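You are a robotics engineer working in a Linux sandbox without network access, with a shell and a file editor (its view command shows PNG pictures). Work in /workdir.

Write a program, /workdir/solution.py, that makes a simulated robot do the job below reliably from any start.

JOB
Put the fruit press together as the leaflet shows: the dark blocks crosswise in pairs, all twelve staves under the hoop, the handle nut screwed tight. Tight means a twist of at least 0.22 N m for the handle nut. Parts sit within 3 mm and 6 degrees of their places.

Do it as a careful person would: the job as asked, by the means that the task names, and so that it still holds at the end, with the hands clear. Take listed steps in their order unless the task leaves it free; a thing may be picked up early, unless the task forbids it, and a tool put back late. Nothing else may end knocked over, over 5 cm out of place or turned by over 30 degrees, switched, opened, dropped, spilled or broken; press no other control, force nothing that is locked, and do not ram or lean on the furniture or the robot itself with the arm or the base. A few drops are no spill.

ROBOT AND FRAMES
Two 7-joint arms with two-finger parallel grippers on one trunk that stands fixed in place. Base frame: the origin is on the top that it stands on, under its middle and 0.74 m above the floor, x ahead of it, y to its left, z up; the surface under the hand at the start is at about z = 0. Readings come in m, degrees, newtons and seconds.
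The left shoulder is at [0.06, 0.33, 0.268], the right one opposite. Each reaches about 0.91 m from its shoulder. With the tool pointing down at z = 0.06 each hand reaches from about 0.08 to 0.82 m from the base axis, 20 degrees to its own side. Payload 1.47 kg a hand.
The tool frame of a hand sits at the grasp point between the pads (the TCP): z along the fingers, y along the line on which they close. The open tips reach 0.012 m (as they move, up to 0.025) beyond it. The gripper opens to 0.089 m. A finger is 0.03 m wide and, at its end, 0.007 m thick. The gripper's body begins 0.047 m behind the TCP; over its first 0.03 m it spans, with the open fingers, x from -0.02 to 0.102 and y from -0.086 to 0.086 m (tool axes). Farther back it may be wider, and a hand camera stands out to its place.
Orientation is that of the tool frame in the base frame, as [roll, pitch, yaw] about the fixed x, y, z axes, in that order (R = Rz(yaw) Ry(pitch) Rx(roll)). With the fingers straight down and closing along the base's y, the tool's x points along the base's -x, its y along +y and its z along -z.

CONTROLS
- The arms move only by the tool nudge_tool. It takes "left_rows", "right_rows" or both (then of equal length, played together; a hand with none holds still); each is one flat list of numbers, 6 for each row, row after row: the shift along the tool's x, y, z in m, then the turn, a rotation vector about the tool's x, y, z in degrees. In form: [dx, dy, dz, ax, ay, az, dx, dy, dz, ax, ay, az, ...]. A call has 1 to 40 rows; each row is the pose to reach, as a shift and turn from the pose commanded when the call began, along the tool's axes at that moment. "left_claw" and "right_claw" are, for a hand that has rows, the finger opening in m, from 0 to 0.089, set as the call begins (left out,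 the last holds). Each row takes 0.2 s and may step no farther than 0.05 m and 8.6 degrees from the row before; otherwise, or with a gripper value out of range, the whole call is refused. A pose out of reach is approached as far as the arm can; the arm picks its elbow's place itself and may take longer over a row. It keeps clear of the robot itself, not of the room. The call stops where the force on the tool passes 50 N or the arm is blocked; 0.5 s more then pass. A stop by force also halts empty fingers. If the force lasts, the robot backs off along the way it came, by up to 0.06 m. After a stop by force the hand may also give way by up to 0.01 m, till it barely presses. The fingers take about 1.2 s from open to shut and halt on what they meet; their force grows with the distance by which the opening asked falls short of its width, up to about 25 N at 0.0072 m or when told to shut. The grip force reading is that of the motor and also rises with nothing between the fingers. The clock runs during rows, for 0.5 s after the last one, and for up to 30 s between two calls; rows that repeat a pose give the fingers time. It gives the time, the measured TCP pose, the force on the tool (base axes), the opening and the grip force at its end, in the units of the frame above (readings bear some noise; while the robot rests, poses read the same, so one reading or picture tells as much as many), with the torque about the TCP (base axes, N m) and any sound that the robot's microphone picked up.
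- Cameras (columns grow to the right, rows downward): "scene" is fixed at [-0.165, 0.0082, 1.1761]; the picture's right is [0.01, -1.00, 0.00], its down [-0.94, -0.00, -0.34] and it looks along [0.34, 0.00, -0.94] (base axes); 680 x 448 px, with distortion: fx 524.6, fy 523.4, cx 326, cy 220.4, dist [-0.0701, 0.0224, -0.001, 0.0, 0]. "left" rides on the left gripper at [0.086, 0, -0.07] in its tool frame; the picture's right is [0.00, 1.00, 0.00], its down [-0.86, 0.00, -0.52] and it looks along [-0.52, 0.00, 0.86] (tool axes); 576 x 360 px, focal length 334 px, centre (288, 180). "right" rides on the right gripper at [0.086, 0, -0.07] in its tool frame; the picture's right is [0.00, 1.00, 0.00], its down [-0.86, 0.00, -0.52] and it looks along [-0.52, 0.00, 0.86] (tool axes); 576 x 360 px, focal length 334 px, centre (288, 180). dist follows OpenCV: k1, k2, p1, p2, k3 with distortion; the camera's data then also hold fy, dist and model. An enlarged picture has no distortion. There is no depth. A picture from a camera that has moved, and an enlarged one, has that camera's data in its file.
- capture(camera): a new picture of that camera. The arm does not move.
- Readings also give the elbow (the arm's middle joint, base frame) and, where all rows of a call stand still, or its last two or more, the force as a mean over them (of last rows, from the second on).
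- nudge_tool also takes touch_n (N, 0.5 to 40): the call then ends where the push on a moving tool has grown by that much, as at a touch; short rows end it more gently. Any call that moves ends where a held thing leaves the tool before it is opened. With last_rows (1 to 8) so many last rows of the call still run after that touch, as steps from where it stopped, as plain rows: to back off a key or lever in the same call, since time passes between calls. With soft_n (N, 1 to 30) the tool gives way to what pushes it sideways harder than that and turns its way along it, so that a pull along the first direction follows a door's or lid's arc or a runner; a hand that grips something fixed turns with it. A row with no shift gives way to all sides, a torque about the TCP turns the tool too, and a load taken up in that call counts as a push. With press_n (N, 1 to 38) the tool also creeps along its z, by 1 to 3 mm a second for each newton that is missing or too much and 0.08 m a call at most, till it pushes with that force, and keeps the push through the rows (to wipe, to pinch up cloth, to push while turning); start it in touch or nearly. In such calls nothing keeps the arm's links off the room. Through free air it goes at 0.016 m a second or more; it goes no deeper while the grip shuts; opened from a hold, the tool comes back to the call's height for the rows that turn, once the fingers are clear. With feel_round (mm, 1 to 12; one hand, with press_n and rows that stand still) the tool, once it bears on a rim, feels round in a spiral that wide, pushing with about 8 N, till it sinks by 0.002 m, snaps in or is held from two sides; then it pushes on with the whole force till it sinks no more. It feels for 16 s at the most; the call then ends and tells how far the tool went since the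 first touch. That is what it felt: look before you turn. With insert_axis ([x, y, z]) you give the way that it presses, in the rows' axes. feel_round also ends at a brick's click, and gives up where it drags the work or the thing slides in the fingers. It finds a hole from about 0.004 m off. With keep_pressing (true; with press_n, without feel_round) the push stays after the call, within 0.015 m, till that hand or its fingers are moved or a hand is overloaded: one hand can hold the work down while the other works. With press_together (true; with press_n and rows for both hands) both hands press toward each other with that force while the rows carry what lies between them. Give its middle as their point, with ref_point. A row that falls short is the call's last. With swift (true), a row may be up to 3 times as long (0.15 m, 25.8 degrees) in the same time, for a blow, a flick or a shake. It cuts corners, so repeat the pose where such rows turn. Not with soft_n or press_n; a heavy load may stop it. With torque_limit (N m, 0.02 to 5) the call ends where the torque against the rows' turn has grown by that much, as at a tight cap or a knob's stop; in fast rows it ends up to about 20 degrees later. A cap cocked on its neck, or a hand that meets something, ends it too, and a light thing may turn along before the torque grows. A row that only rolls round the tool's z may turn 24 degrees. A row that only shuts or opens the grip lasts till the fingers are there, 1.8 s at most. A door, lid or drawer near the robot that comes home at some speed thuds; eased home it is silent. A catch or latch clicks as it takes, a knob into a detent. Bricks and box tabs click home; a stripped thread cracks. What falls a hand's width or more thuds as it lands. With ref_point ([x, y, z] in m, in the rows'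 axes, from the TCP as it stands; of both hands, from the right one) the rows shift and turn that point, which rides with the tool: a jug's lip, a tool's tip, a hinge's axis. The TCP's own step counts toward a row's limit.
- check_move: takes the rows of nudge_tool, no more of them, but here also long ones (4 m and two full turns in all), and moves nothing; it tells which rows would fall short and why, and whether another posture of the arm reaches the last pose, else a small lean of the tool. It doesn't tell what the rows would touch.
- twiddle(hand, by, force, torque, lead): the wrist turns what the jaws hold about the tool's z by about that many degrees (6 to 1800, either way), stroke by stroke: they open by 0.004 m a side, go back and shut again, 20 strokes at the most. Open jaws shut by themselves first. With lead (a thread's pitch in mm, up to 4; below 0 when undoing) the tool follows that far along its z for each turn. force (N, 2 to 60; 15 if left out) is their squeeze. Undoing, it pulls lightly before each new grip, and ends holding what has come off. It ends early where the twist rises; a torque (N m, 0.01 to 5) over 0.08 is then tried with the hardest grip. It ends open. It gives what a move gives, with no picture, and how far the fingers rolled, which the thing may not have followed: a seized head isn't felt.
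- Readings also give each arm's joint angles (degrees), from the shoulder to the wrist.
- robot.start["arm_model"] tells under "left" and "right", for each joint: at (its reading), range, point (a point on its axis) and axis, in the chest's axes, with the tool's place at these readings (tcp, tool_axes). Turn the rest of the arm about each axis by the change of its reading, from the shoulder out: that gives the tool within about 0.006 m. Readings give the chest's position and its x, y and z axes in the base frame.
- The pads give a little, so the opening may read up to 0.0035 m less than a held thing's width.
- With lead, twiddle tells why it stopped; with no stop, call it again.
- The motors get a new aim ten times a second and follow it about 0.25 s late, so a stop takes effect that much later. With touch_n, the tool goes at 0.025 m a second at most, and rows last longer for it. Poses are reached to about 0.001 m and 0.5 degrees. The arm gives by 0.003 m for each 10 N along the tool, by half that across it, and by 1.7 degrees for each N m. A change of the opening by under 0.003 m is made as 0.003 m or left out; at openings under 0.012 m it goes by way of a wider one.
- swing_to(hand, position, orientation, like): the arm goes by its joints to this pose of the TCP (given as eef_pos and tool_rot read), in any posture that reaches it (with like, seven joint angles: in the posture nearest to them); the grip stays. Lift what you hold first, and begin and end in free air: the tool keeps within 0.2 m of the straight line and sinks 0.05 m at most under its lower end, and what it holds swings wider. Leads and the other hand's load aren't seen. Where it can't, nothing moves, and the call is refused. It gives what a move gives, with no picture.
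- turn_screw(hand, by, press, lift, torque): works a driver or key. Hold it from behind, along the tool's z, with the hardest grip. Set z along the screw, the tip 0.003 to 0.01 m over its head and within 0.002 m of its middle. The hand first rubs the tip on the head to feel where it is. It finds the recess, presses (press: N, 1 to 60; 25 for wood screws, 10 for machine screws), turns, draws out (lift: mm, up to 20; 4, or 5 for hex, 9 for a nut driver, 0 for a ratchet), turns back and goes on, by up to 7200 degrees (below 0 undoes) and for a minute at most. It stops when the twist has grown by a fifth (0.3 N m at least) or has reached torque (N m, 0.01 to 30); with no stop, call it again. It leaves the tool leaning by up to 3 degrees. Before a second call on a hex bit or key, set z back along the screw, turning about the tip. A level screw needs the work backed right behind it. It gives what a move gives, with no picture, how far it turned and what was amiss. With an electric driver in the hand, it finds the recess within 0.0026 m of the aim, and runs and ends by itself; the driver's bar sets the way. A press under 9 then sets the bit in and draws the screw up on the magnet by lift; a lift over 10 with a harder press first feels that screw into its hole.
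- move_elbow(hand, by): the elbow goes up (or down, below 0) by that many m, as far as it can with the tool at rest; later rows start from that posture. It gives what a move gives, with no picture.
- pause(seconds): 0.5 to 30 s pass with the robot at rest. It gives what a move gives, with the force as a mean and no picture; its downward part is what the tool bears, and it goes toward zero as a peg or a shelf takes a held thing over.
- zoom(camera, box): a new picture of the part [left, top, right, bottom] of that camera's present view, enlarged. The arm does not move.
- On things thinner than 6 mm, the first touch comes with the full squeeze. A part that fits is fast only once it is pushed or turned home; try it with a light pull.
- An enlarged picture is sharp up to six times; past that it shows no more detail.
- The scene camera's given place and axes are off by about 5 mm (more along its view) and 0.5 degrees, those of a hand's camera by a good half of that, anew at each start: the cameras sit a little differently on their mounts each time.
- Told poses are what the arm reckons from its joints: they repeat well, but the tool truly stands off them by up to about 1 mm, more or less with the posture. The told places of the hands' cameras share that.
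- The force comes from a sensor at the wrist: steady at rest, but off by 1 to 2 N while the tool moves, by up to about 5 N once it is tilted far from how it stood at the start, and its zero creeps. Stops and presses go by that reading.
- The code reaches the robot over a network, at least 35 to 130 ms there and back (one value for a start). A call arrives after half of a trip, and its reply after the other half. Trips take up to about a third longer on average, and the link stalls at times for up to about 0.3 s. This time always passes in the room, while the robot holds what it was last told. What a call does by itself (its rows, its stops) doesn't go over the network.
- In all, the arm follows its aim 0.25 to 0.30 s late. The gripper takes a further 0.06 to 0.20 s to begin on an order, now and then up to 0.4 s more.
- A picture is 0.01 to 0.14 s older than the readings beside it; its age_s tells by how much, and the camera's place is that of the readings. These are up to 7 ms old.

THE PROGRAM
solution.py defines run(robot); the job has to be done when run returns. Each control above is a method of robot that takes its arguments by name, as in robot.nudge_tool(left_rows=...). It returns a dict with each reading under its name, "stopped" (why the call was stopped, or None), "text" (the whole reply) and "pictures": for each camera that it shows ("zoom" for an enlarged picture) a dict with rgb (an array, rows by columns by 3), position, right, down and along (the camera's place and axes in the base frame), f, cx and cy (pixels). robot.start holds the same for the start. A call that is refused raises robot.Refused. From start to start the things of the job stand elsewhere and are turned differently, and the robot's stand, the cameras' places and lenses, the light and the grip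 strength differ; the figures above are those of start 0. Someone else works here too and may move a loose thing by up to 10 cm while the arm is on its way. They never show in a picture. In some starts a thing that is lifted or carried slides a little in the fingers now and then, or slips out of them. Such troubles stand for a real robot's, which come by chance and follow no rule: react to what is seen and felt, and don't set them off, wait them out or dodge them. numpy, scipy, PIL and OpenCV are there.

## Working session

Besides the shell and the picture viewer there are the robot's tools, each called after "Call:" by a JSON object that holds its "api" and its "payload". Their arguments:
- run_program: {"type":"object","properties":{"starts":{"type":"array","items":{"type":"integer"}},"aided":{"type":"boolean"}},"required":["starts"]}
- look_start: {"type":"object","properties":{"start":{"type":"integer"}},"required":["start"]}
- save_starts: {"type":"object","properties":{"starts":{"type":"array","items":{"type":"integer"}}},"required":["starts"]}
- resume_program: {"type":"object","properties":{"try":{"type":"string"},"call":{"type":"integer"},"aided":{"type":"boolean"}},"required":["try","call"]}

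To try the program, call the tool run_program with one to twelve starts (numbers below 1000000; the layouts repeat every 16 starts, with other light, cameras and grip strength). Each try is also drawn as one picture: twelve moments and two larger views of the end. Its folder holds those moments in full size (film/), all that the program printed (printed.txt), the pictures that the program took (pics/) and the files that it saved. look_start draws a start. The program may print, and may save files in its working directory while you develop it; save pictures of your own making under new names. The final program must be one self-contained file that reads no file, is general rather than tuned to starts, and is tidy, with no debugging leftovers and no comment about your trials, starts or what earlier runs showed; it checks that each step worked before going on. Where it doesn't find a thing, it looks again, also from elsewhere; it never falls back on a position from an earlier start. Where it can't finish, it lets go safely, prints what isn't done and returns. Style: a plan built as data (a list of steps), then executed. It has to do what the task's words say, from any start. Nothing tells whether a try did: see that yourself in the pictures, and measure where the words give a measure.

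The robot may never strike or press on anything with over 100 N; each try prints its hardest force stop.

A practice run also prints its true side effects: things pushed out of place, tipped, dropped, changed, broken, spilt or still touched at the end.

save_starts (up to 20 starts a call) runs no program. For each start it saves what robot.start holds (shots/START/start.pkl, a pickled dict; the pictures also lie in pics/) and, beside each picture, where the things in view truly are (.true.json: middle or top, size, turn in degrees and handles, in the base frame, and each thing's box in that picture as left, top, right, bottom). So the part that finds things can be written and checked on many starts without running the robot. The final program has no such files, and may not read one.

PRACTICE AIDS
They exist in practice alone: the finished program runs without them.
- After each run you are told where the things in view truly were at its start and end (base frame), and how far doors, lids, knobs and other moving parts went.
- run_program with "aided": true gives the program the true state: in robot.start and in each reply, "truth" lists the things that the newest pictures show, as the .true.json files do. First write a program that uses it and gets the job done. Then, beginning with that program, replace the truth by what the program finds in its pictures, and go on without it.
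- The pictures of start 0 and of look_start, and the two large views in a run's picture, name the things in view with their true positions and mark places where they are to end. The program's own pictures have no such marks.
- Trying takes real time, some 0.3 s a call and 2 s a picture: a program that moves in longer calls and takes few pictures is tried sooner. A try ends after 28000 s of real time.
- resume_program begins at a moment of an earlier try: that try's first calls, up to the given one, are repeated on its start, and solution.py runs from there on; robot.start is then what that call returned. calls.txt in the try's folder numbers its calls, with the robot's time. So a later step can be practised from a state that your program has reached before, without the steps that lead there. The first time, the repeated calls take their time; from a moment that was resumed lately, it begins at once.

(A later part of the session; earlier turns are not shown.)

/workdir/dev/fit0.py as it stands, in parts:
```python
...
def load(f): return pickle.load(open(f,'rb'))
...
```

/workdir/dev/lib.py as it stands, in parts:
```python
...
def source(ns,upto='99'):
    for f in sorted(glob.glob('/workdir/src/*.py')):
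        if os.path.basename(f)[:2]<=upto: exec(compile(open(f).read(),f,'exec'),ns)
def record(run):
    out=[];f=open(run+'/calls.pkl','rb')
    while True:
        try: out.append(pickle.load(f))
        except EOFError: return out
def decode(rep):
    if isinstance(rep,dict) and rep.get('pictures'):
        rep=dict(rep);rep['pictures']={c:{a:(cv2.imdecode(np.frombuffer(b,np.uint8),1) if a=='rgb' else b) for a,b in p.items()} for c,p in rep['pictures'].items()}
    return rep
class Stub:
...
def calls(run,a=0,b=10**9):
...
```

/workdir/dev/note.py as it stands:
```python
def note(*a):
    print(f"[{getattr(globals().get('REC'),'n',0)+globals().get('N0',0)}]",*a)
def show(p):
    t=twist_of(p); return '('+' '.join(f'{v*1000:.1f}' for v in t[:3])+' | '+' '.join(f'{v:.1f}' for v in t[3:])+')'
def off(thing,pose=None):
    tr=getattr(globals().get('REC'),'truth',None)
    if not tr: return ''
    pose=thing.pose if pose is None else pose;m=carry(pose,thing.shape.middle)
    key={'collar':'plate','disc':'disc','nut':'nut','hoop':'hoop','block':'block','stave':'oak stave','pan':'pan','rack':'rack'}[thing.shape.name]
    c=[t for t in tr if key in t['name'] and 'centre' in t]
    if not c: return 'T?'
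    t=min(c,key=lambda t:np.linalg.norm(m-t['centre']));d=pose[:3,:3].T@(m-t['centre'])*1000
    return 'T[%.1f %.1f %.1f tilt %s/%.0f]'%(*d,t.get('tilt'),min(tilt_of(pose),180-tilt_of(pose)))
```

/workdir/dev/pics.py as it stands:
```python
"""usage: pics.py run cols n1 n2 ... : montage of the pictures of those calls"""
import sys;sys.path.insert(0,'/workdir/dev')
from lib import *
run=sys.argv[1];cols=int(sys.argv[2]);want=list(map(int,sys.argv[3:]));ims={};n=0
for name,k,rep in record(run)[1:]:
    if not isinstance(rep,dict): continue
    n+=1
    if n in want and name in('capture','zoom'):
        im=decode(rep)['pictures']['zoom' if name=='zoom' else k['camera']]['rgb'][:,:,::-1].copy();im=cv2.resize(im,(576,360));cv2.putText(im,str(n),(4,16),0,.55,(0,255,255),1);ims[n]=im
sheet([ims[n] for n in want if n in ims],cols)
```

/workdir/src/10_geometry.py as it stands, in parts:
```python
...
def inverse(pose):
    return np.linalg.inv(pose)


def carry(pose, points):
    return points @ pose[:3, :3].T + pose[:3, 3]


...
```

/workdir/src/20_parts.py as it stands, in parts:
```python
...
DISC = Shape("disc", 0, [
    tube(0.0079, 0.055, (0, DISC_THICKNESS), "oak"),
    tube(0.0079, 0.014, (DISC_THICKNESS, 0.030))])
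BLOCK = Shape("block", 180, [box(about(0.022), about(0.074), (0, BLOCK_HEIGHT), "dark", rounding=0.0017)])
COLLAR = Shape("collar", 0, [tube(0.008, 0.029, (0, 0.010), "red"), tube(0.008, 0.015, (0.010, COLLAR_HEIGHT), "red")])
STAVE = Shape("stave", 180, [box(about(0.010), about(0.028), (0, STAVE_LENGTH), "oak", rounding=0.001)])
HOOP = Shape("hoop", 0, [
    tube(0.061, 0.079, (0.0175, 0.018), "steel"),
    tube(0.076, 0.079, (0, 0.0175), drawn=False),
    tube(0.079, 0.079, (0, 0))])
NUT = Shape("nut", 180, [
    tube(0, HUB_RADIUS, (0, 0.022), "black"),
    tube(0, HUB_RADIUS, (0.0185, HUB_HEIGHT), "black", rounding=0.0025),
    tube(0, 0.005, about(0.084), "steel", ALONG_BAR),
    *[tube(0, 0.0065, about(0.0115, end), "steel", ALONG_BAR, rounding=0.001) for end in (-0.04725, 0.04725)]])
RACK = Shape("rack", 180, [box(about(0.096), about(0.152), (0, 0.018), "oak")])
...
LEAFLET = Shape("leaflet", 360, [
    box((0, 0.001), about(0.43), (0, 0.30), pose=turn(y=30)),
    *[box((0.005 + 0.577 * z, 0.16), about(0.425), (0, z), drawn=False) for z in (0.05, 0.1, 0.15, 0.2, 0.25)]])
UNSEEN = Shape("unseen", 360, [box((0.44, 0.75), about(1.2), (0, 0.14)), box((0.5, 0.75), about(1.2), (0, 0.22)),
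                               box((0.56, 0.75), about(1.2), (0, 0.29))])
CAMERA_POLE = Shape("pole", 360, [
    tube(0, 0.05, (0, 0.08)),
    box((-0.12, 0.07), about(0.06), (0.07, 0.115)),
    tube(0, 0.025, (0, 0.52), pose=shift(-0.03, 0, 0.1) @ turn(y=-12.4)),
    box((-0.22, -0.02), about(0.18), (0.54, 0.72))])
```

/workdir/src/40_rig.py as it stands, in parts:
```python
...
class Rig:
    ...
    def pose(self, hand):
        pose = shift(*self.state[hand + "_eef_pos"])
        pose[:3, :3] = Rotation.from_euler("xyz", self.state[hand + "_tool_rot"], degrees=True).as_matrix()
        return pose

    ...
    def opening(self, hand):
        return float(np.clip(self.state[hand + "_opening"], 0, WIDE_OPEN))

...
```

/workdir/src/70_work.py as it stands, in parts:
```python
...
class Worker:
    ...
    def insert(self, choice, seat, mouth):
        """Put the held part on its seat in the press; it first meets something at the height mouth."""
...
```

```bash
cd /workdir; cat >> dev/lib.py <<'E'
def state_of(run,n=10**9):
    fs=sorted((int(f[:-4].split('_')[-1]),f) for f in glob.glob(run+'/state_*.pkl'))
    fs=[f for k,f in fs if k<=n] or [fs[0][1]]
    return pickle.load(open(fs[-1],'rb'))
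def shapes(ns): return {ns[k].name:ns[k] for k in'PAN DISC BLOCK COLLAR STAVE HOOP NUT RACK LEAFLET UNSEEN CAMERA_POLE'.split()}
def true_pose(ns,t,tool=None):
    """pose of an upright truth thing"""
    return ns['shift'](*t['centre'])@ns['turn'](z=t['yaw'])@ns['shift'](z=-t['size'][2]/2)
def held_views(ns,run):
    """(n, view, shape name, nominal in-hand pose by truth at the grip, truth entry, things)"""
    rec=record(run);rig=ns['Rig'](Stub(decode(rec[0][2])));d=state_of(run);rig.camera_error=d['err'];rig.table_colour=d['tc']
    n=0;held={};sh=shapes(ns);last=None
    for name,k,rep in rec[1:]:
        if not isinstance(rep,dict): continue
        n+=1
        if 'left_eef_pos' in rep: rig.state=rep
        for h in('left','right'):
            if h+'_claw' in k:
                held.pop(h,None)
                if k[h+'_claw']==0 and last:
                    tool=rig.pose(h);c=[t for t in last if t['name'] in('oak stave','dark press block')]
                    t=min(c,key=lambda t:np.linalg.norm(tool[:3,3]-t['centre']),default=None)
                    if t and np.linalg.norm(tool[:3,3]-t['centre'])<.06 and min(abs(rig.opening(h)-.01),abs(rig.opening(h)-.074))<.002:
                        p=true_pose(ns,t)
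                        if t['name']!='oak stave' and t['size'][0]>t['size'][1]: p=p@ns['turn'](z=90)
                        held[h]=(t['name'],np.linalg.inv(tool)@p)
        if name in('capture','zoom'):
            last=rep.get('truth');h=k['camera']
            if h in held and last:
                v=ns['View'](rig,h,decode(rep)['pictures']['zoom' if name=='zoom' else h]);v.n=n
                t=min([t for t in last if t['name']==held[h][0]],key=lambda t:np.linalg.norm(v.tool[:3,3]-t['centre']),default=None)
                if t and np.linalg.norm(v.tool[:3,3]-t['centre'])<.08:
                    things=[ns['Thing'](sh[a],p) for a,p,s in state_of(run,n)['things'] if s is not None or a=='pan']
                    yield n,v,held[h][0].split()[-1],held[h][1],t,things
E
cat > dev/t.py <<'E'
import sys;sys.path.insert(0,'/workdir/dev')
from lib import *
source(globals());exec(open('dev/note.py').read())
for run in sorted(glob.glob('runs/021_*')):
    out=[]
    for n,v,name,ih,t,things in held_views(globals(),run):
        sh=shapes(globals())[name];d=(carry(inverse(v.tool),np.array(t['centre']))-carry(ih,sh.middle))*1000
        out.append('%d%s(%.0f,%.0f)'%(n,name[0],d[0],d[2]))
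    print(run,' '.join(out))
E
python3 dev/t.py
```

```text
runs/021_start40 294b(-1,-0) 301b(-1,-0) 320b(0,-0) 327b(1,1) 373b(0,-0) 380b(-0,0) 427s(0,0) 433s(-0,-0) 454s(-0,0) 461s(1,-0) 479s(0,0) 486s(0,0) 506s(-1,-0) 511s(-1,-1) 531s(-0,-1) 538s(-1,-0) 558s(-0,1) 563s(-0,-0) 581s(0,0) 588s(-0,1) 606s(0,0) 612s(1,-0) 630s(0,-0) 637s(0,-0) 655s(-0,-0) 661s(0,-0) 679s(0,-0) 686s(-1,0) 702s(0,-0) 707s(-0,0)
runs/021_start41 74b(0,-0) 81b(1,-0) 100b(-0,-0) 107b(1,0)
runs/021_start43 242b(1,0) 249b(1,-0) 267b(-0,-0) 274b(0,-0) 292b(-1,0) 299b(-0,0) 367s(0,0) 373s(-0,0) 395s(1,-0) 402s(0,0) 420s(1,-0) 427s(1,0) 447s(-0,1) 452s(-1,-0) 472s(-1,-0) 479s(-0,0) 499s(-0,1) 504s(-0,0) 522s(0,0) 527s(1,-0) 547s(0,1) 553s(-0,-0) 572s(-0,0) 579s(-0,-0) 597s(0,0) 602s(-1,0) 620s(0,-0) 627s(-0,-0) 644s(-0,-1) 651s(0,-0)
runs/021_start44 75b(-0,-1) 81b(-1,0) 128b(-0,-0) 133b(-1,-0) 165b(1,-1) 172b(0,-0) 219s(-0,0) 224s(-0,1) 244s(0,0) 251s(0,0) 271s(0,-0) 276s(0,-1) 294s(0,-0) 301s(1,-0) 321s(-1,-0) 328s(0,0) 348s(1,-1) 355s(1,0) 376s(-0,-1) 382s(0,0) 402s(1,0) 409s(1,-0) 426s(0,-0) 431s(-0,-0) 449s(-0,-0) 456s(0,-0) 476s(-0,8) 483s(0,10) 492s(-3,9) 499s(-22,-6)
```

```bash
cd /workdir; sed -n 8,75p runs/021_start43/printed.txt | cut -c1-130 | grep -v lower; python3 dev/pics.py runs/021_start43 3 48 50 52 116 123 135
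```

```text
[34] walls -0.70978742190654 0.791 [('pole', [0.0, 0.0], 0), ('pan', [0.36, -0.07], 0), ('leaflet', [0.558, -0.083], 2), ('rack', 
[34] STEP 1 put the oak disc on the spindle 76
[34] == disc left 0.41 0
[37] examine disc (-0.9 -0.2 0.4 | -0.0 -0.1 -0.0) [0.99 0.87 0.98]
[40] examine disc (-0.2 -0.2 0.4 | 0.0 0.1 -0.0) [0.96 0.77 0.71]
[47] in hand (-0.0 -0.0 0.1 | -0.0 0.0 0.0) [0.95 0.8  0.78] T?
[47] pan (-0.7 0.4 -0.5 | 0.0 0.1 0.0) [0.98 0.5  0.13]
[49] seek pan [] T[-7.8 -0.4 8.5 tilt 0/0]
[51] seek pan [] T[-7.8 -0.4 8.5 tilt 0/0]
[53] seek pan [] T[-7.8 -0.4 8.5 tilt 0/0]
[55] seek pan [] T[-7.8 -0.4 8.5 tilt 0/0]
[57] seek pan [] T[-7.8 -0.4 8.5 tilt 0/0]
[57] TROUBLE could not find the pan again
[59] in hand (0.3 0.2 -0.2 | 0.0 -0.2 -0.0) [0.95 0.8  0.78] T?
[69] seek disc ['(298.4 140.2 -0.0 | -0.0 -0.0 -119.8)'] T?
[69] == disc left 0.66 0
[72] examine disc (0.2 0.1 0.4 | 0.0 -0.1 -0.0) [0.99 0.87 0.97]
[75] examine disc (-0.4 0.0 0.5 | 0.0 0.1 -0.0) [0.97 0.78 0.71]
[82] in hand (-0.2 0.1 0.2 | 0.0 0.1 -0.0) [0.94 0.77 0.78] T?
[82] pan (-0.6 0.1 -0.4 | -0.0 0.1 0.0) [0.97 0.5  0.13]
[84] seek pan [] T[-7.8 -0.4 8.5 tilt 0/0]
[88] seek pan [] T[-7.8 -0.4 8.5 tilt 0/0]
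[90] seek pan [] T[-7.8 -0.4 8.5 tilt 0/0]
[92] seek pan [] T[-7.8 -0.4 8.5 tilt 0/0]
[94] seek pan [] T[-7.8 -0.4 8.5 tilt 0/0]
[94] TROUBLE could not find the pan again
[96] in hand (0.6 0.3 -0.3 | 0.0 -0.3 -0.0) [0.98 0.81 0.78] T?
[105] seek disc ['(298.5 139.7 -0.0 | -0.0 -0.0 -119.7)'] T?
[105] == disc left 0.71 1
[108] examine disc (-0.3 0.3 0.4 | 0.0 -0.1 -0.0) [0.94 0.86 0.99]
[111] examine disc (-0.0 -0.3 0.2 | -0.0 -0.0 -0.0) [0.97 0.81 0.71]
[118] in hand (-0.2 0.1 0.2 | 0.0 0.0 -0.0) [0.95 0.76 0.78] T?
[118] pan (0.2 0.1 -0.8 | 0.0 -0.0 0.0) [0.99 0.98 0.27]
[122] in hand (0.2 0.4 0.1 | 0.1 -0.1 -0.0) [0.95 0.76 0.79] T?
[131] in hand (-0.3 0.1 -0.1 | 0.0 0.3 -0.0) [0.94 0.75 0.76] T?
[131] pan (-0.1 -0.3 -0.9 | 0.0 -0.1 0.0) [0.99 0.99 0.26]
[135] in hand (-0.1 -0.3 -0.0 | -0.0 0.1 0.0) [0.92 0.76 0.78] T?
[144] in hand (-0.0 -0.1 -0.0 | -0.0 0.1 0.0) [0.95 0.76 0.78] T?
[144] pan (0.1 0.5 -0.9 | 0.0 -0.0 0.0) [1.   0.98 0.26]
[151] in hand (-0.4 0.1 -0.4 | 0.0 0.1 -0.0) [0.92 0.76 0.78] T?
[158] TROUBLE the disc does not go down to its seat
[162] in hand (0.2 -0.1 -0.4 | -0.1 -0.1 0.0) [0.96 0.77 0.73] T?
[171] seek disc ['(298.0 138.6 -0.0 | 0.0 0.0 0.0)'] T?
[171] == disc left 1.08 0
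[174] examine disc (-0.4 -0.0 0.4 | 0.0 -0.0 -0.0) [0.98 0.83 0.98]
[177] examine disc (0.0 0.0 0.3 | 0.0 -0.0 -0.0) [0.96 0.71 0.7 ]
[184] in hand (-0.5 -0.1 0.3 | -0.0 0.2 0.0) [0.95 0.78 0.78] T?
[184] pan (-0.5 -0.2 -0.4 | 0.0 0.1 0.0) [0.98 0.5  0.13]
[186] seek pan [] T[-7.7 -0.1 8.5 tilt 0/0]
[188] seek pan [] T[-7.7 -0.1 8.5 tilt 0/0]
[190] seek pan [] T[-7.7 -0.1 8.5 tilt 0/0]
[192] seek pan [] T[-7.7 -0.1 8.5 tilt 0/0]
[194] seek pan [] T[-7.7 -0.1 8.5 tilt 0/0]
[194] TROUBLE could not find the pan again
[196] in hand (1.0 0.2 0.1 | 0.1 -0.3 -0.0) [0.97 0.78 0.78] T?
```

```bash
cd /workdir; python3 dev/pics.py runs/021_start43 3 47 49 53 118 122 131;  sed -n 75,100p runs/021_start43/printed.txt | cut -c1-130; python3 - <<'E'
import sys;sys.path.insert(0,'/workdir/dev')
from lib import *
calls('runs/021_start43',122,130)
E
```

```text
[200] lower (0.4 0.7 0.8 | -0.1 -0.2 -0.1) [-0.5  0.  -1.6]
[206] seek disc ['(297.8 138.5 -0.0 | -0.0 0.0 -149.9)'] T?
[206] == disc right 1.09 0
[211] examine disc (-0.8 -0.2 0.4 | 0.1 -0.1 -0.0) [0.98 0.88 0.98]
[214] examine disc (0.0 -0.1 0.5 | -0.0 0.0 -0.0) [0.96 0.85 0.71]
[221] in hand (-0.3 -0.3 0.1 | -0.1 -0.1 0.0) [0.94 0.8  0.78] T?
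[221] pan (-0.0 -0.5 -0.5 | -0.0 -0.0 0.0) [0.97 0.67 0.14]
[224] in hand (0.1 -0.1 0.2 | -0.0 -0.0 0.0) [0.92 0.79 0.78] T?
[226] lower (-0.8 0.8 1.7 | 0.3 0.0 -0.1) [-0.4 -1.  -0.2]
[229] pan (-0.6 0.5 -0.2 | 0.0 -0.0 0.2) [0.91 0.92 0.54]
[229] placed (0.3 0.8 1.9 | -0.0 -0.1 -0.0) [0.99 0.89 0.51] T?
[231] pan (-0.1 -0.7 0.4 | -0.0 -0.2 0.0) [0.8  0.98 0.81]
[231] placed (0.3 0.9 0.6 | 0.1 -0.1 -0.0) [0.95 0.95 0.76] T?
[231] STEP 2 lay a dark block on the disc (1 of 2) 400
[231] == block right 0.57 0
[234] examine block (-1.4 0.0 0.2 | 0.0 0.3 -0.1) [0.96 1.   1.  ]
[237] examine block (-0.2 0.1 0.1 | 0.0 -0.0 0.1) [0.94 0.97 1.  ]
[242] in hand (-1.3 -0.0 -0.5 | -0.1 2.2 0.0) [0.94 1.   0.88] T[-0.4 -0.3 -0.1 tilt 0/2]
[242] pan (-0.2 -0.2 0.1 | -0.0 -0.2 -0.0) [0.89 0.94 0.66]
[249] in hand (0.3 -0.0 0.4 | -0.0 0.3 -0.0) [0.94 0.95 0.63] T[-0.0 0.3 -0.4 tilt 3/0]
[252] lower (0.2 0.1 0.3 | 0.2 -0.2 -0.2) [-0.2 -0.4  0.4]
[255] pan (0.2 0.1 -0.1 | -0.0 -0.2 -0.0) [0.92 0.96 0.76]
[255] placed (0.5 -0.6 0.1 | 0.0 -0.0 -0.2) [0.96 0.97 0.84] T[-0.6 0.1 0.0 tilt 0/0]
[255] STEP 3 lay a dark block on the disc (2 of 2) 431
[255] == block right 1.18 3
[259] examine block (-0.1 0.3 -0.1 | -0.0 -0.6 0.3) [1. 1. 1.]
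122 capture l
123 nudge l  [0.3604, -0.0702, 0.186] [180.0, -31.9, 29.8] F [-0.8, -0.4, -1.9] w 0.0287 234.0 
124 nudge l  [0.3604, -0.0702, 0.1863] [179.9, -31.9, 29.8] F [-0.6, -0.4, -1.8] w 0.0287 235.0 
125 nudge l  [0.3599, -0.0693, 0.1849] [-179.5, -31.8, 29.5] F [-1.0, -0.2, -1.6] w 0.0287 236.0 
126 nudge l {'touch_n': 5} [0.3598, -0.0708, 0.0835] [-179.7, -32.0, 29.6] F [-1.8, 0.9, 0.0] w 0.0284 242.2 stopped in row 28 (left hand): the force on the tool changed by as much as was asked; the commanded pose now lies on the row's line, as far along as the tool got
127 nudge l {'touch_n': 8} [0.3598, -0.0708, 0.0835] [180.0, -32.0, 29.7] F [-1.0, 0.3, 0.1] w 0.0284 243.4 stopped in row 3 (left hand): the force on the tool changed by as much as was asked; the commanded pose now lies on the row's line, as far along as the tool got
128 nudge l {'touch_n': 10} [0.3595, -0.0706, 0.0834] [179.9, -32.0, 29.7] F [-1.8, 1.1, 0.1] w 0.0284 244.7 stopped in row 4 (left hand): the force on the tool changed by as much as was asked; the commanded pose now lies on the row's line, as far along as the tool got
129 nudge l  [0.3601, -0.0703, 0.1985] [179.9, -32.0, 30.1] F [-0.9, -0.1, -1.7] w 0.0284 246.5 
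130 swing l  [0.36, -0.0702, 0.1989] [179.8, -32.0, 30.1] F [-1.0, -0.1, -1.8] w 0.0284 247.4 
```

View /workdir/tmp/a.png

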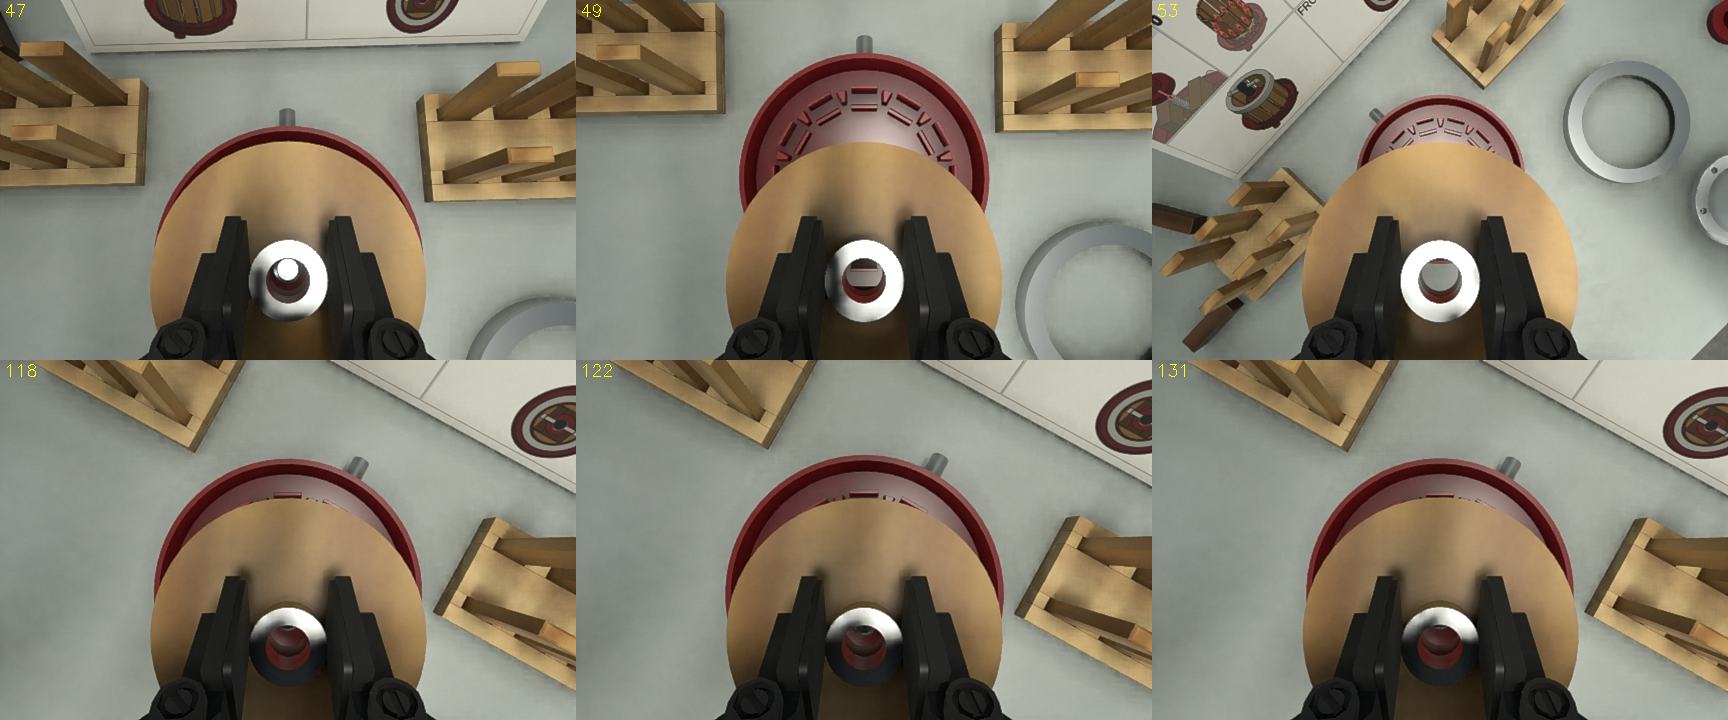

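```bash
cd /workdir; ls; ls src dev runs; wc -l src/*; cat src/10_geometry* src/20_parts*
```

```text
__pycache__
dev
pics
runs
shots
solution.py
src
start0
tmp
dev:
base0.py
fake.py
fit0.py
fit1.py
fit2.py
fit3.py
fit4.py
full.sh
k0.py
k1.py
k2.py
kin0.py
lib.py
mk.sh
mk_rooms.py
mont.py
note.py
p_a.py
p_r.py
p_stock.py
p_survey.py
p_x.py
pics.py
rec.py
resume.sh
state.py
t.py
t_arm.py
t_col.py
t_hunt.py
t_nut.py
t_reach.py
t_reach2.py
t_round.py
t_wall.py
util.py
x1.py

runs:
002_start1
003_start12
004_start12
005_start1
006_start1
008_start16
008_start20
008_start26
008_start28
009_start17
009_start18
009_start19
009_start21
009_start22
009_start23
009_start24
009_start25
009_start27
009_start29
009_start30
009_start31
010_start33
010_start39
011_start33
011_start39
012_start33
012_start39
013_start33
014_start39
015_start39
016_start39
017_start39
018_start39
019_start39
020_start39
021_start40
021_start41
021_start43
021_start44

src:
10_geometry.py
20_parts.py
30_arm.py
40_rig.py
50_view.py
60_room.py
70_work.py
80_plan.py
  252 src/10_geometry.py
   60 src/20_parts.py
  128 src/30_arm.py
  209 src/40_rig.py
  274 src/50_view.py
  297 src/60_room.py
  399 src/70_work.py
   44 src/80_plan.py
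 1663 total
"""Put the fruit press together with two arms and their hand cameras.

Lengths are in metres, angles in degrees, poses are 4 x 4 matrices in the base frame.
The job is the list that build_plan() returns; run() carries it out step by step.
"""
from collections import Counter, namedtuple
from functools import cached_property
from itertools import product

import cv2
import numpy as np
from scipy.spatial.transform import Rotation

HANDS = ("left", "right")


class Trouble(Exception):
    """A move or a check did not turn out as it should."""


# ---------------------------------------------------------------- poses

def shift(x=0.0, y=0.0, z=0.0):
    pose = np.eye(4)
    pose[:3, 3] = x, y, z
    return pose


def turn(x=0.0, y=0.0, z=0.0):
    """The pose turned by a rotation vector."""
    pose = np.eye(4)
    pose[:3, :3] = cv2.Rodrigues(np.radians([x, y, z]))[0]
    return pose


def inverse(pose):
    return np.linalg.inv(pose)


def carry(pose, points):
    return points @ pose[:3, :3].T + pose[:3, 3]


def twist_of(pose):
    """Shift and rotation vector of a pose, as six numbers."""
    return np.r_[pose[:3, 3], Rotation.from_matrix(pose[:3, :3]).as_rotvec(degrees=True)]


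def pose_of(twist):
    return shift(*twist[:3]) @ turn(*twist[3:])


def apart(one, other):
    """Distance and angle between two poses."""
    twist = twist_of(inverse(one) @ other)
    return np.linalg.norm(twist[:3]), np.linalg.norm(twist[3:])


def heading_of(pose):
    return np.degrees(np.arctan2(pose[1, 0], pose[0, 0]))


def tilt_of(pose):
    return np.degrees(np.arccos(np.clip(pose[2, 2], -1, 1)))


def levelled(pose, height=0.0):
    return shift(*pose[:2, 3], height) @ turn(z=heading_of(pose))


def raised(pose, height):
    return shift(z=height) @ pose


def unit(vectors):
    return vectors / np.maximum(np.linalg.norm(vectors, axis=-1, keepdims=True), 1e-12)


def spaced(start, end, step):
    return np.linspace(start, end, int(np.linalg.norm(np.subtract(end, start)) / step) + 2)


def pointing_down(heading=0.0, lean=0.0, bank=0.0):
    """Tool orientation: the camera looks towards heading, the wrist leans that way, then aside."""
    return turn(z=heading) @ turn(y=lean) @ turn(x=bank) @ turn(y=180)


# ---------------------------------------------------------------- solids

class Solid:
    """A box, or a tube along its z, that knows distances, lines of sight and its own edges."""

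    def __init__(self, pose, half, colour, bore=None, drawn=True, rounding=0.0):
        self.pose, self.back, self.half = pose, inverse(pose), np.array(half, float)
        self.colour, self.bore, self.drawn, self.rounding = colour, bore, drawn, rounding

    def distance(self, points):
        local = carry(self.back, points)
        over = np.abs(local) - self.half
        if self.bore is not None:
            radius = np.hypot(local[..., 0], local[..., 1])
            over[..., 0] = np.maximum(radius - self.half[0], self.bore - radius if self.bore else -1)
            over[..., 1] = -1
        return np.linalg.norm(np.maximum(over, 0), axis=-1) + np.minimum(over.max(-1), 0)

    def hides(self, eye, points, grow):
        """Which of the points the solid, made larger by grow, hides from the eye."""
        start = carry(self.back, eye)
        way = carry(self.back, points) - start
        way[np.abs(way) < 1e-9] = 1e-9
        half = self.half + grow - 0.5 * self.rounding
        one, other = (-half - start) / way, (half - start) / way
        enter = np.maximum(np.minimum(one, other).max(1), 0)
        leave = np.minimum(np.maximum(one, other).min(1), 1)
        if self.bore is None:
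            return enter < leave

        def within(radius):
            square = (way[:, :2] ** 2).sum(1)
            middle = -(way[:, :2] @ start[:2]) / square
            span = np.sqrt(np.maximum(middle ** 2 - (start[:2] @ start[:2] - radius ** 2) / square, 0))
            return middle - span, middle + span

        first, last = within(half[0])
        enter, leave = np.maximum(enter, first), np.minimum(leave, last)
        first, last = within(max(self.bore - grow, 0) if self.bore else 0)
        return (enter < leave) & ((enter < first) | (leave > last))

    def edges(self, eye, step):
        """Points along the edges and the outline as seen from the eye, with their directions."""
        eye, inner, axes, pieces = carry(self.back, eye), self.half - self.rounding, np.eye(3), []

        def line(middle, axis, *normals):
            count = max(1, int(2 * inner[axis] / step))
            points = middle + np.outer(((np.arange(count) + 0.5) / count * 2 - 1) * inner[axis], axes[axis])
            pieces.append(np.broadcast_arrays(points, axes[axis], *normals))

        if self.bore is None:
            for axis, one, other in product(range(3), (-1, 1), (-1, 1)):
                normals = one * axes[axis - 1], other * axes[axis - 2]
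                line(sum(normals) * inner, axis, *normals)
        else:
            for radius, side in ((inner[0], 1), (self.bore + self.rounding, -1))[:1 + bool(self.bore)]:
                angle = np.linspace(0, 2 * np.pi, max(12, int(2 * np.pi * radius / step)), endpoint=False)
                out = np.c_[np.cos(angle), np.sin(angle), 0 * angle]
                for up in (-axes[2], axes[2]):
                    pieces.append(np.broadcast_arrays(radius * out + up * inner, np.cross(axes[2], out), side * out, up))
            distance = np.hypot(*eye[:2])
            for side in (-1, 1) if distance > 2 * self.half[0] else ():
                angle = np.arctan2(eye[1], eye[0]) + side * np.arccos(self.half[0] / distance)
                out = np.array([np.cos(angle), np.sin(angle), 0])
                line(inner[0] * out, 2, out + unit(eye), out - unit(eye))
        points, directions, one, other = map(np.vstack, zip(*pieces))
        faces_seen = np.sum([((eye - points) * normal).sum(1) > 0 for normal in (one, other)], axis=0)
        across = np.cross(directions, eye - points)
        across *= np.sign((across * (one + other)).sum(1, keepdims=True))
        points += self.rounding * unit(np.where(faces_seen[:, None] == 2, one + other, across))
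        return carry(self.pose, points[faces_seen > 0]), directions[faces_seen > 0] @ self.pose[:3, :3].T

    def skin(self, step):
        """Points spread over the surface."""
        grid = np.stack(np.meshgrid(*[spaced(-half, half, step) for half in self.half]), -1).reshape(-1, 3)
        if self.bore is None:
            return carry(self.pose, grid[np.isclose(np.abs(grid), self.half).any(1)])
        rings = []
        for z in spaced(-self.half[2], self.half[2], step):
            for radius in spaced(self.bore, self.half[0], step):
                if np.isclose(abs(z), self.half[2]) or np.isclose(radius, self.half[0]):
                    angle = np.linspace(0, 2 * np.pi, int(2 * np.pi * radius / step) + 1, endpoint=False)
                    rings.append(np.c_[radius * np.cos(angle), radius * np.sin(angle), 0 * angle + z])
        return carry(self.pose, np.vstack(rings))

    def core(self):
        """Points well inside, which show the solid's colour."""
        bore = self.bore and self.bore + 0.004
        return Solid(self.pose, np.maximum(self.half - 0.004, 0), None, bore).skin(0.012)

    def moved(self, pose):
        return Solid(pose @ self.pose, self.half, self.colour, self.bore, self.drawn, self.rounding)


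def box(x, y, z, colour=None, pose=np.eye(4), drawn=True, rounding=0.0):
    """A box over the ranges x, y and z of a frame."""
    low, high = np.transpose([x, y, z])
    return Solid(pose @ shift(*(low + high) / 2), np.abs(high - low) / 2, colour, None, drawn, rounding)


def tube(bore, radius, z, colour=None, pose=np.eye(4), drawn=True, rounding=0.0):
    return Solid(pose @ shift(z=np.mean(z)), (radius, radius, (z[1] - z[0]) / 2), colour, bore, drawn, rounding)


def about(size, middle=0.0):
    return middle - size / 2, middle + size / 2


class Shape:
    """A kind of thing. Its frame lies at the middle of its underside; period is its symmetry about z."""

    def __init__(self, name, period, solids):
        self.name, self.period, self.solids = name, period, solids
        self.reversible = len(solids) == 1
        self.skin = np.vstack([solid.skin(0.012) for solid in solids])
        self.middle = (self.skin.min(0) + self.skin.max(0)) / 2
        self.radius = np.linalg.norm(self.skin - self.middle, axis=1).max()
        self.cores = {colour: np.vstack([solid.core() for solid in solids if solid.colour == colour])
                      for colour in dict.fromkeys(solid.colour for solid in solids if solid.colour)}


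class Thing:
    def __init__(self, shape, pose):
        self.shape, self.pose = shape, pose

    @property
    def middle(self):
        return carry(self.pose, self.shape.middle)

    def gaps(self, centres, radii):
        """How far balls stay from the thing; a rough figure for those that are far from it."""
        gaps = np.linalg.norm(centres - self.middle, axis=-1) - radii - self.shape.radius
        near = gaps < 0.06
        if near.any():
            local = carry(inverse(self.pose), centres[near])
            distance = np.min([solid.distance(local) for solid in self.shape.solids], axis=0)
            gaps[near] = distance - np.broadcast_to(radii, gaps.shape)[near]
        return gaps

    def hides(self, eye, points, grow):
        ways = points - eye
        nearest = np.clip(ways @ (self.middle - eye) / (ways ** 2).sum(1), 0, 1)
        hidden = np.linalg.norm(eye + ways * nearest[:, None] - self.middle, axis=1) < self.shape.radius + 0.005
        if hidden.any():
            back = inverse(self.pose)
            local_eye, local = carry(back, eye), carry(back, points[hidden])
            hidden[hidden] = np.any([solid.hides(local_eye, local, grow) for solid in self.shape.solids], axis=0)
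        return hidden


def alike(shape, pose, step=30):
    """The poses in which a shape looks the same as in this one."""
    ways_up = [pose, pose @ shift(z=2 * shape.middle[2]) @ turn(y=180)][:1 + shape.reversible]
    return [way @ turn(z=angle) for way in ways_up for angle in range(0, 360, shape.period or step)]


def joined(things):
    """Things that move together as one, in the frame of the first."""
    if len(things) == 1:
        return things[0]
    first = things[0]
    solids = [solid.moved(inverse(first.pose) @ thing.pose) for thing in things for solid in thing.shape.solids]
    return Thing(Shape(first.shape.name, 360, solids), first.pose)


# ---------------------------------------------------------------- the parts of the press

FLOOR = 0.030
SPINDLE_TOP = 0.135
SLOT_RADIUS = 0.067
DISC_THICKNESS = 0.016
BLOCK_HEIGHT = 0.026
BLOCK_OFFSET = 0.029
COLLAR_HEIGHT = 0.020
RIB_TOP = 0.0435
HOOP_DEPTH = 0.015
THREAD_START = 0.129
THREAD_PITCH = 0.002
STAVE_LENGTH = 0.100
HUB_RADIUS = 0.015
HUB_HEIGHT = 0.044
BAR_HEIGHT = 0.034
ALONG_X = turn(y=90)
ALONG_BAR = shift(z=BAR_HEIGHT) @ turn(x=90)

SPOUT = Shape("spout", 360, [tube(0, 0.007, (0.098, 0.120), pose=shift(z=0.022) @ ALONG_X)])
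PAN = Shape("pan", 30, [
    tube(0.099, 0.103, (0.044, 0.045)),
    tube(0.093, 0.093, (FLOOR, FLOOR)),
    tube(0, 0.098, (0.018, FLOOR - 0.0005), "red", drawn=False),
    tube(0.097, 0.101, (FLOOR, 0.044), drawn=False),
    tube(0, 0.007, (FLOOR, SPINDLE_TOP - 0.002)),
    tube(0, 0.0052, (SPINDLE_TOP - 0.0005, SPINDLE_TOP)),
    *[box(ribs, about(0.022), (FLOOR, RIB_TOP), pose=turn(z=angle))
      for angle in range(0, 360, 30) for ribs in ((0.0573, 0.0617), (0.0723, 0.0764))]])
DISC = Shape("disc", 0, [
    tube(0.0079, 0.055, (0, DISC_THICKNESS), "oak"),
    tube(0.0079, 0.014, (DISC_THICKNESS, 0.030))])
BLOCK = Shape("block", 180, [box(about(0.022), about(0.074), (0, BLOCK_HEIGHT), "dark", rounding=0.0017)])
COLLAR = Shape("collar", 0, [tube(0.008, 0.029, (0, 0.010), "red"), tube(0.008, 0.015, (0.010, COLLAR_HEIGHT), "red")])
STAVE = Shape("stave", 180, [box(about(0.010), about(0.028), (0, STAVE_LENGTH), "oak", rounding=0.001)])
HOOP = Shape("hoop", 0, [
    tube(0.061, 0.079, (0.0175, 0.018), "steel"),
    tube(0.076, 0.079, (0, 0.0175), drawn=False),
    tube(0.079, 0.079, (0, 0))])
NUT = Shape("nut", 180, [
    tube(0, HUB_RADIUS, (0, 0.022), "black"),
    tube(0, HUB_RADIUS, (0.0185, HUB_HEIGHT), "black", rounding=0.0025),
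    tube(0, 0.005, about(0.084), "steel", ALONG_BAR),
    *[tube(0, 0.0065, about(0.0115, end), "steel", ALONG_BAR, rounding=0.001) for end in (-0.04725, 0.04725)]])
RACK = Shape("rack", 180, [box(about(0.096), about(0.152), (0, 0.018), "oak")])
RACK_PLACES = [shift(x, y, 0.006) for x in (-0.028, 0.028) for y in (-0.05, 0, 0.05)]
FULL_RACK = Shape("rack", 180, RACK.solids + [STAVE.solids[0].moved(place) for place in RACK_PLACES])
LEAFLET = Shape("leaflet", 360, [
    box((0, 0.001), about(0.43), (0, 0.30), pose=turn(y=30)),
    *[box((0.005 + 0.577 * z, 0.16), about(0.425), (0, z), drawn=False) for z in (0.05, 0.1, 0.15, 0.2, 0.25)]])
UNSEEN = Shape("unseen", 360, [box((0.44, 0.75), about(1.2), (0, 0.14)), box((0.5, 0.75), about(1.2), (0, 0.22)),
                               box((0.56, 0.75), about(1.2), (0, 0.29))])
CAMERA_POLE = Shape("pole", 360, [
    tube(0, 0.05, (0, 0.08)),
    box((-0.12, 0.07), about(0.06), (0.07, 0.115)),
    tube(0, 0.025, (0, 0.52), pose=shift(-0.03, 0, 0.1) @ turn(y=-12.4)),
    box((-0.22, -0.02), about(0.18), (0.54, 0.72))])
```

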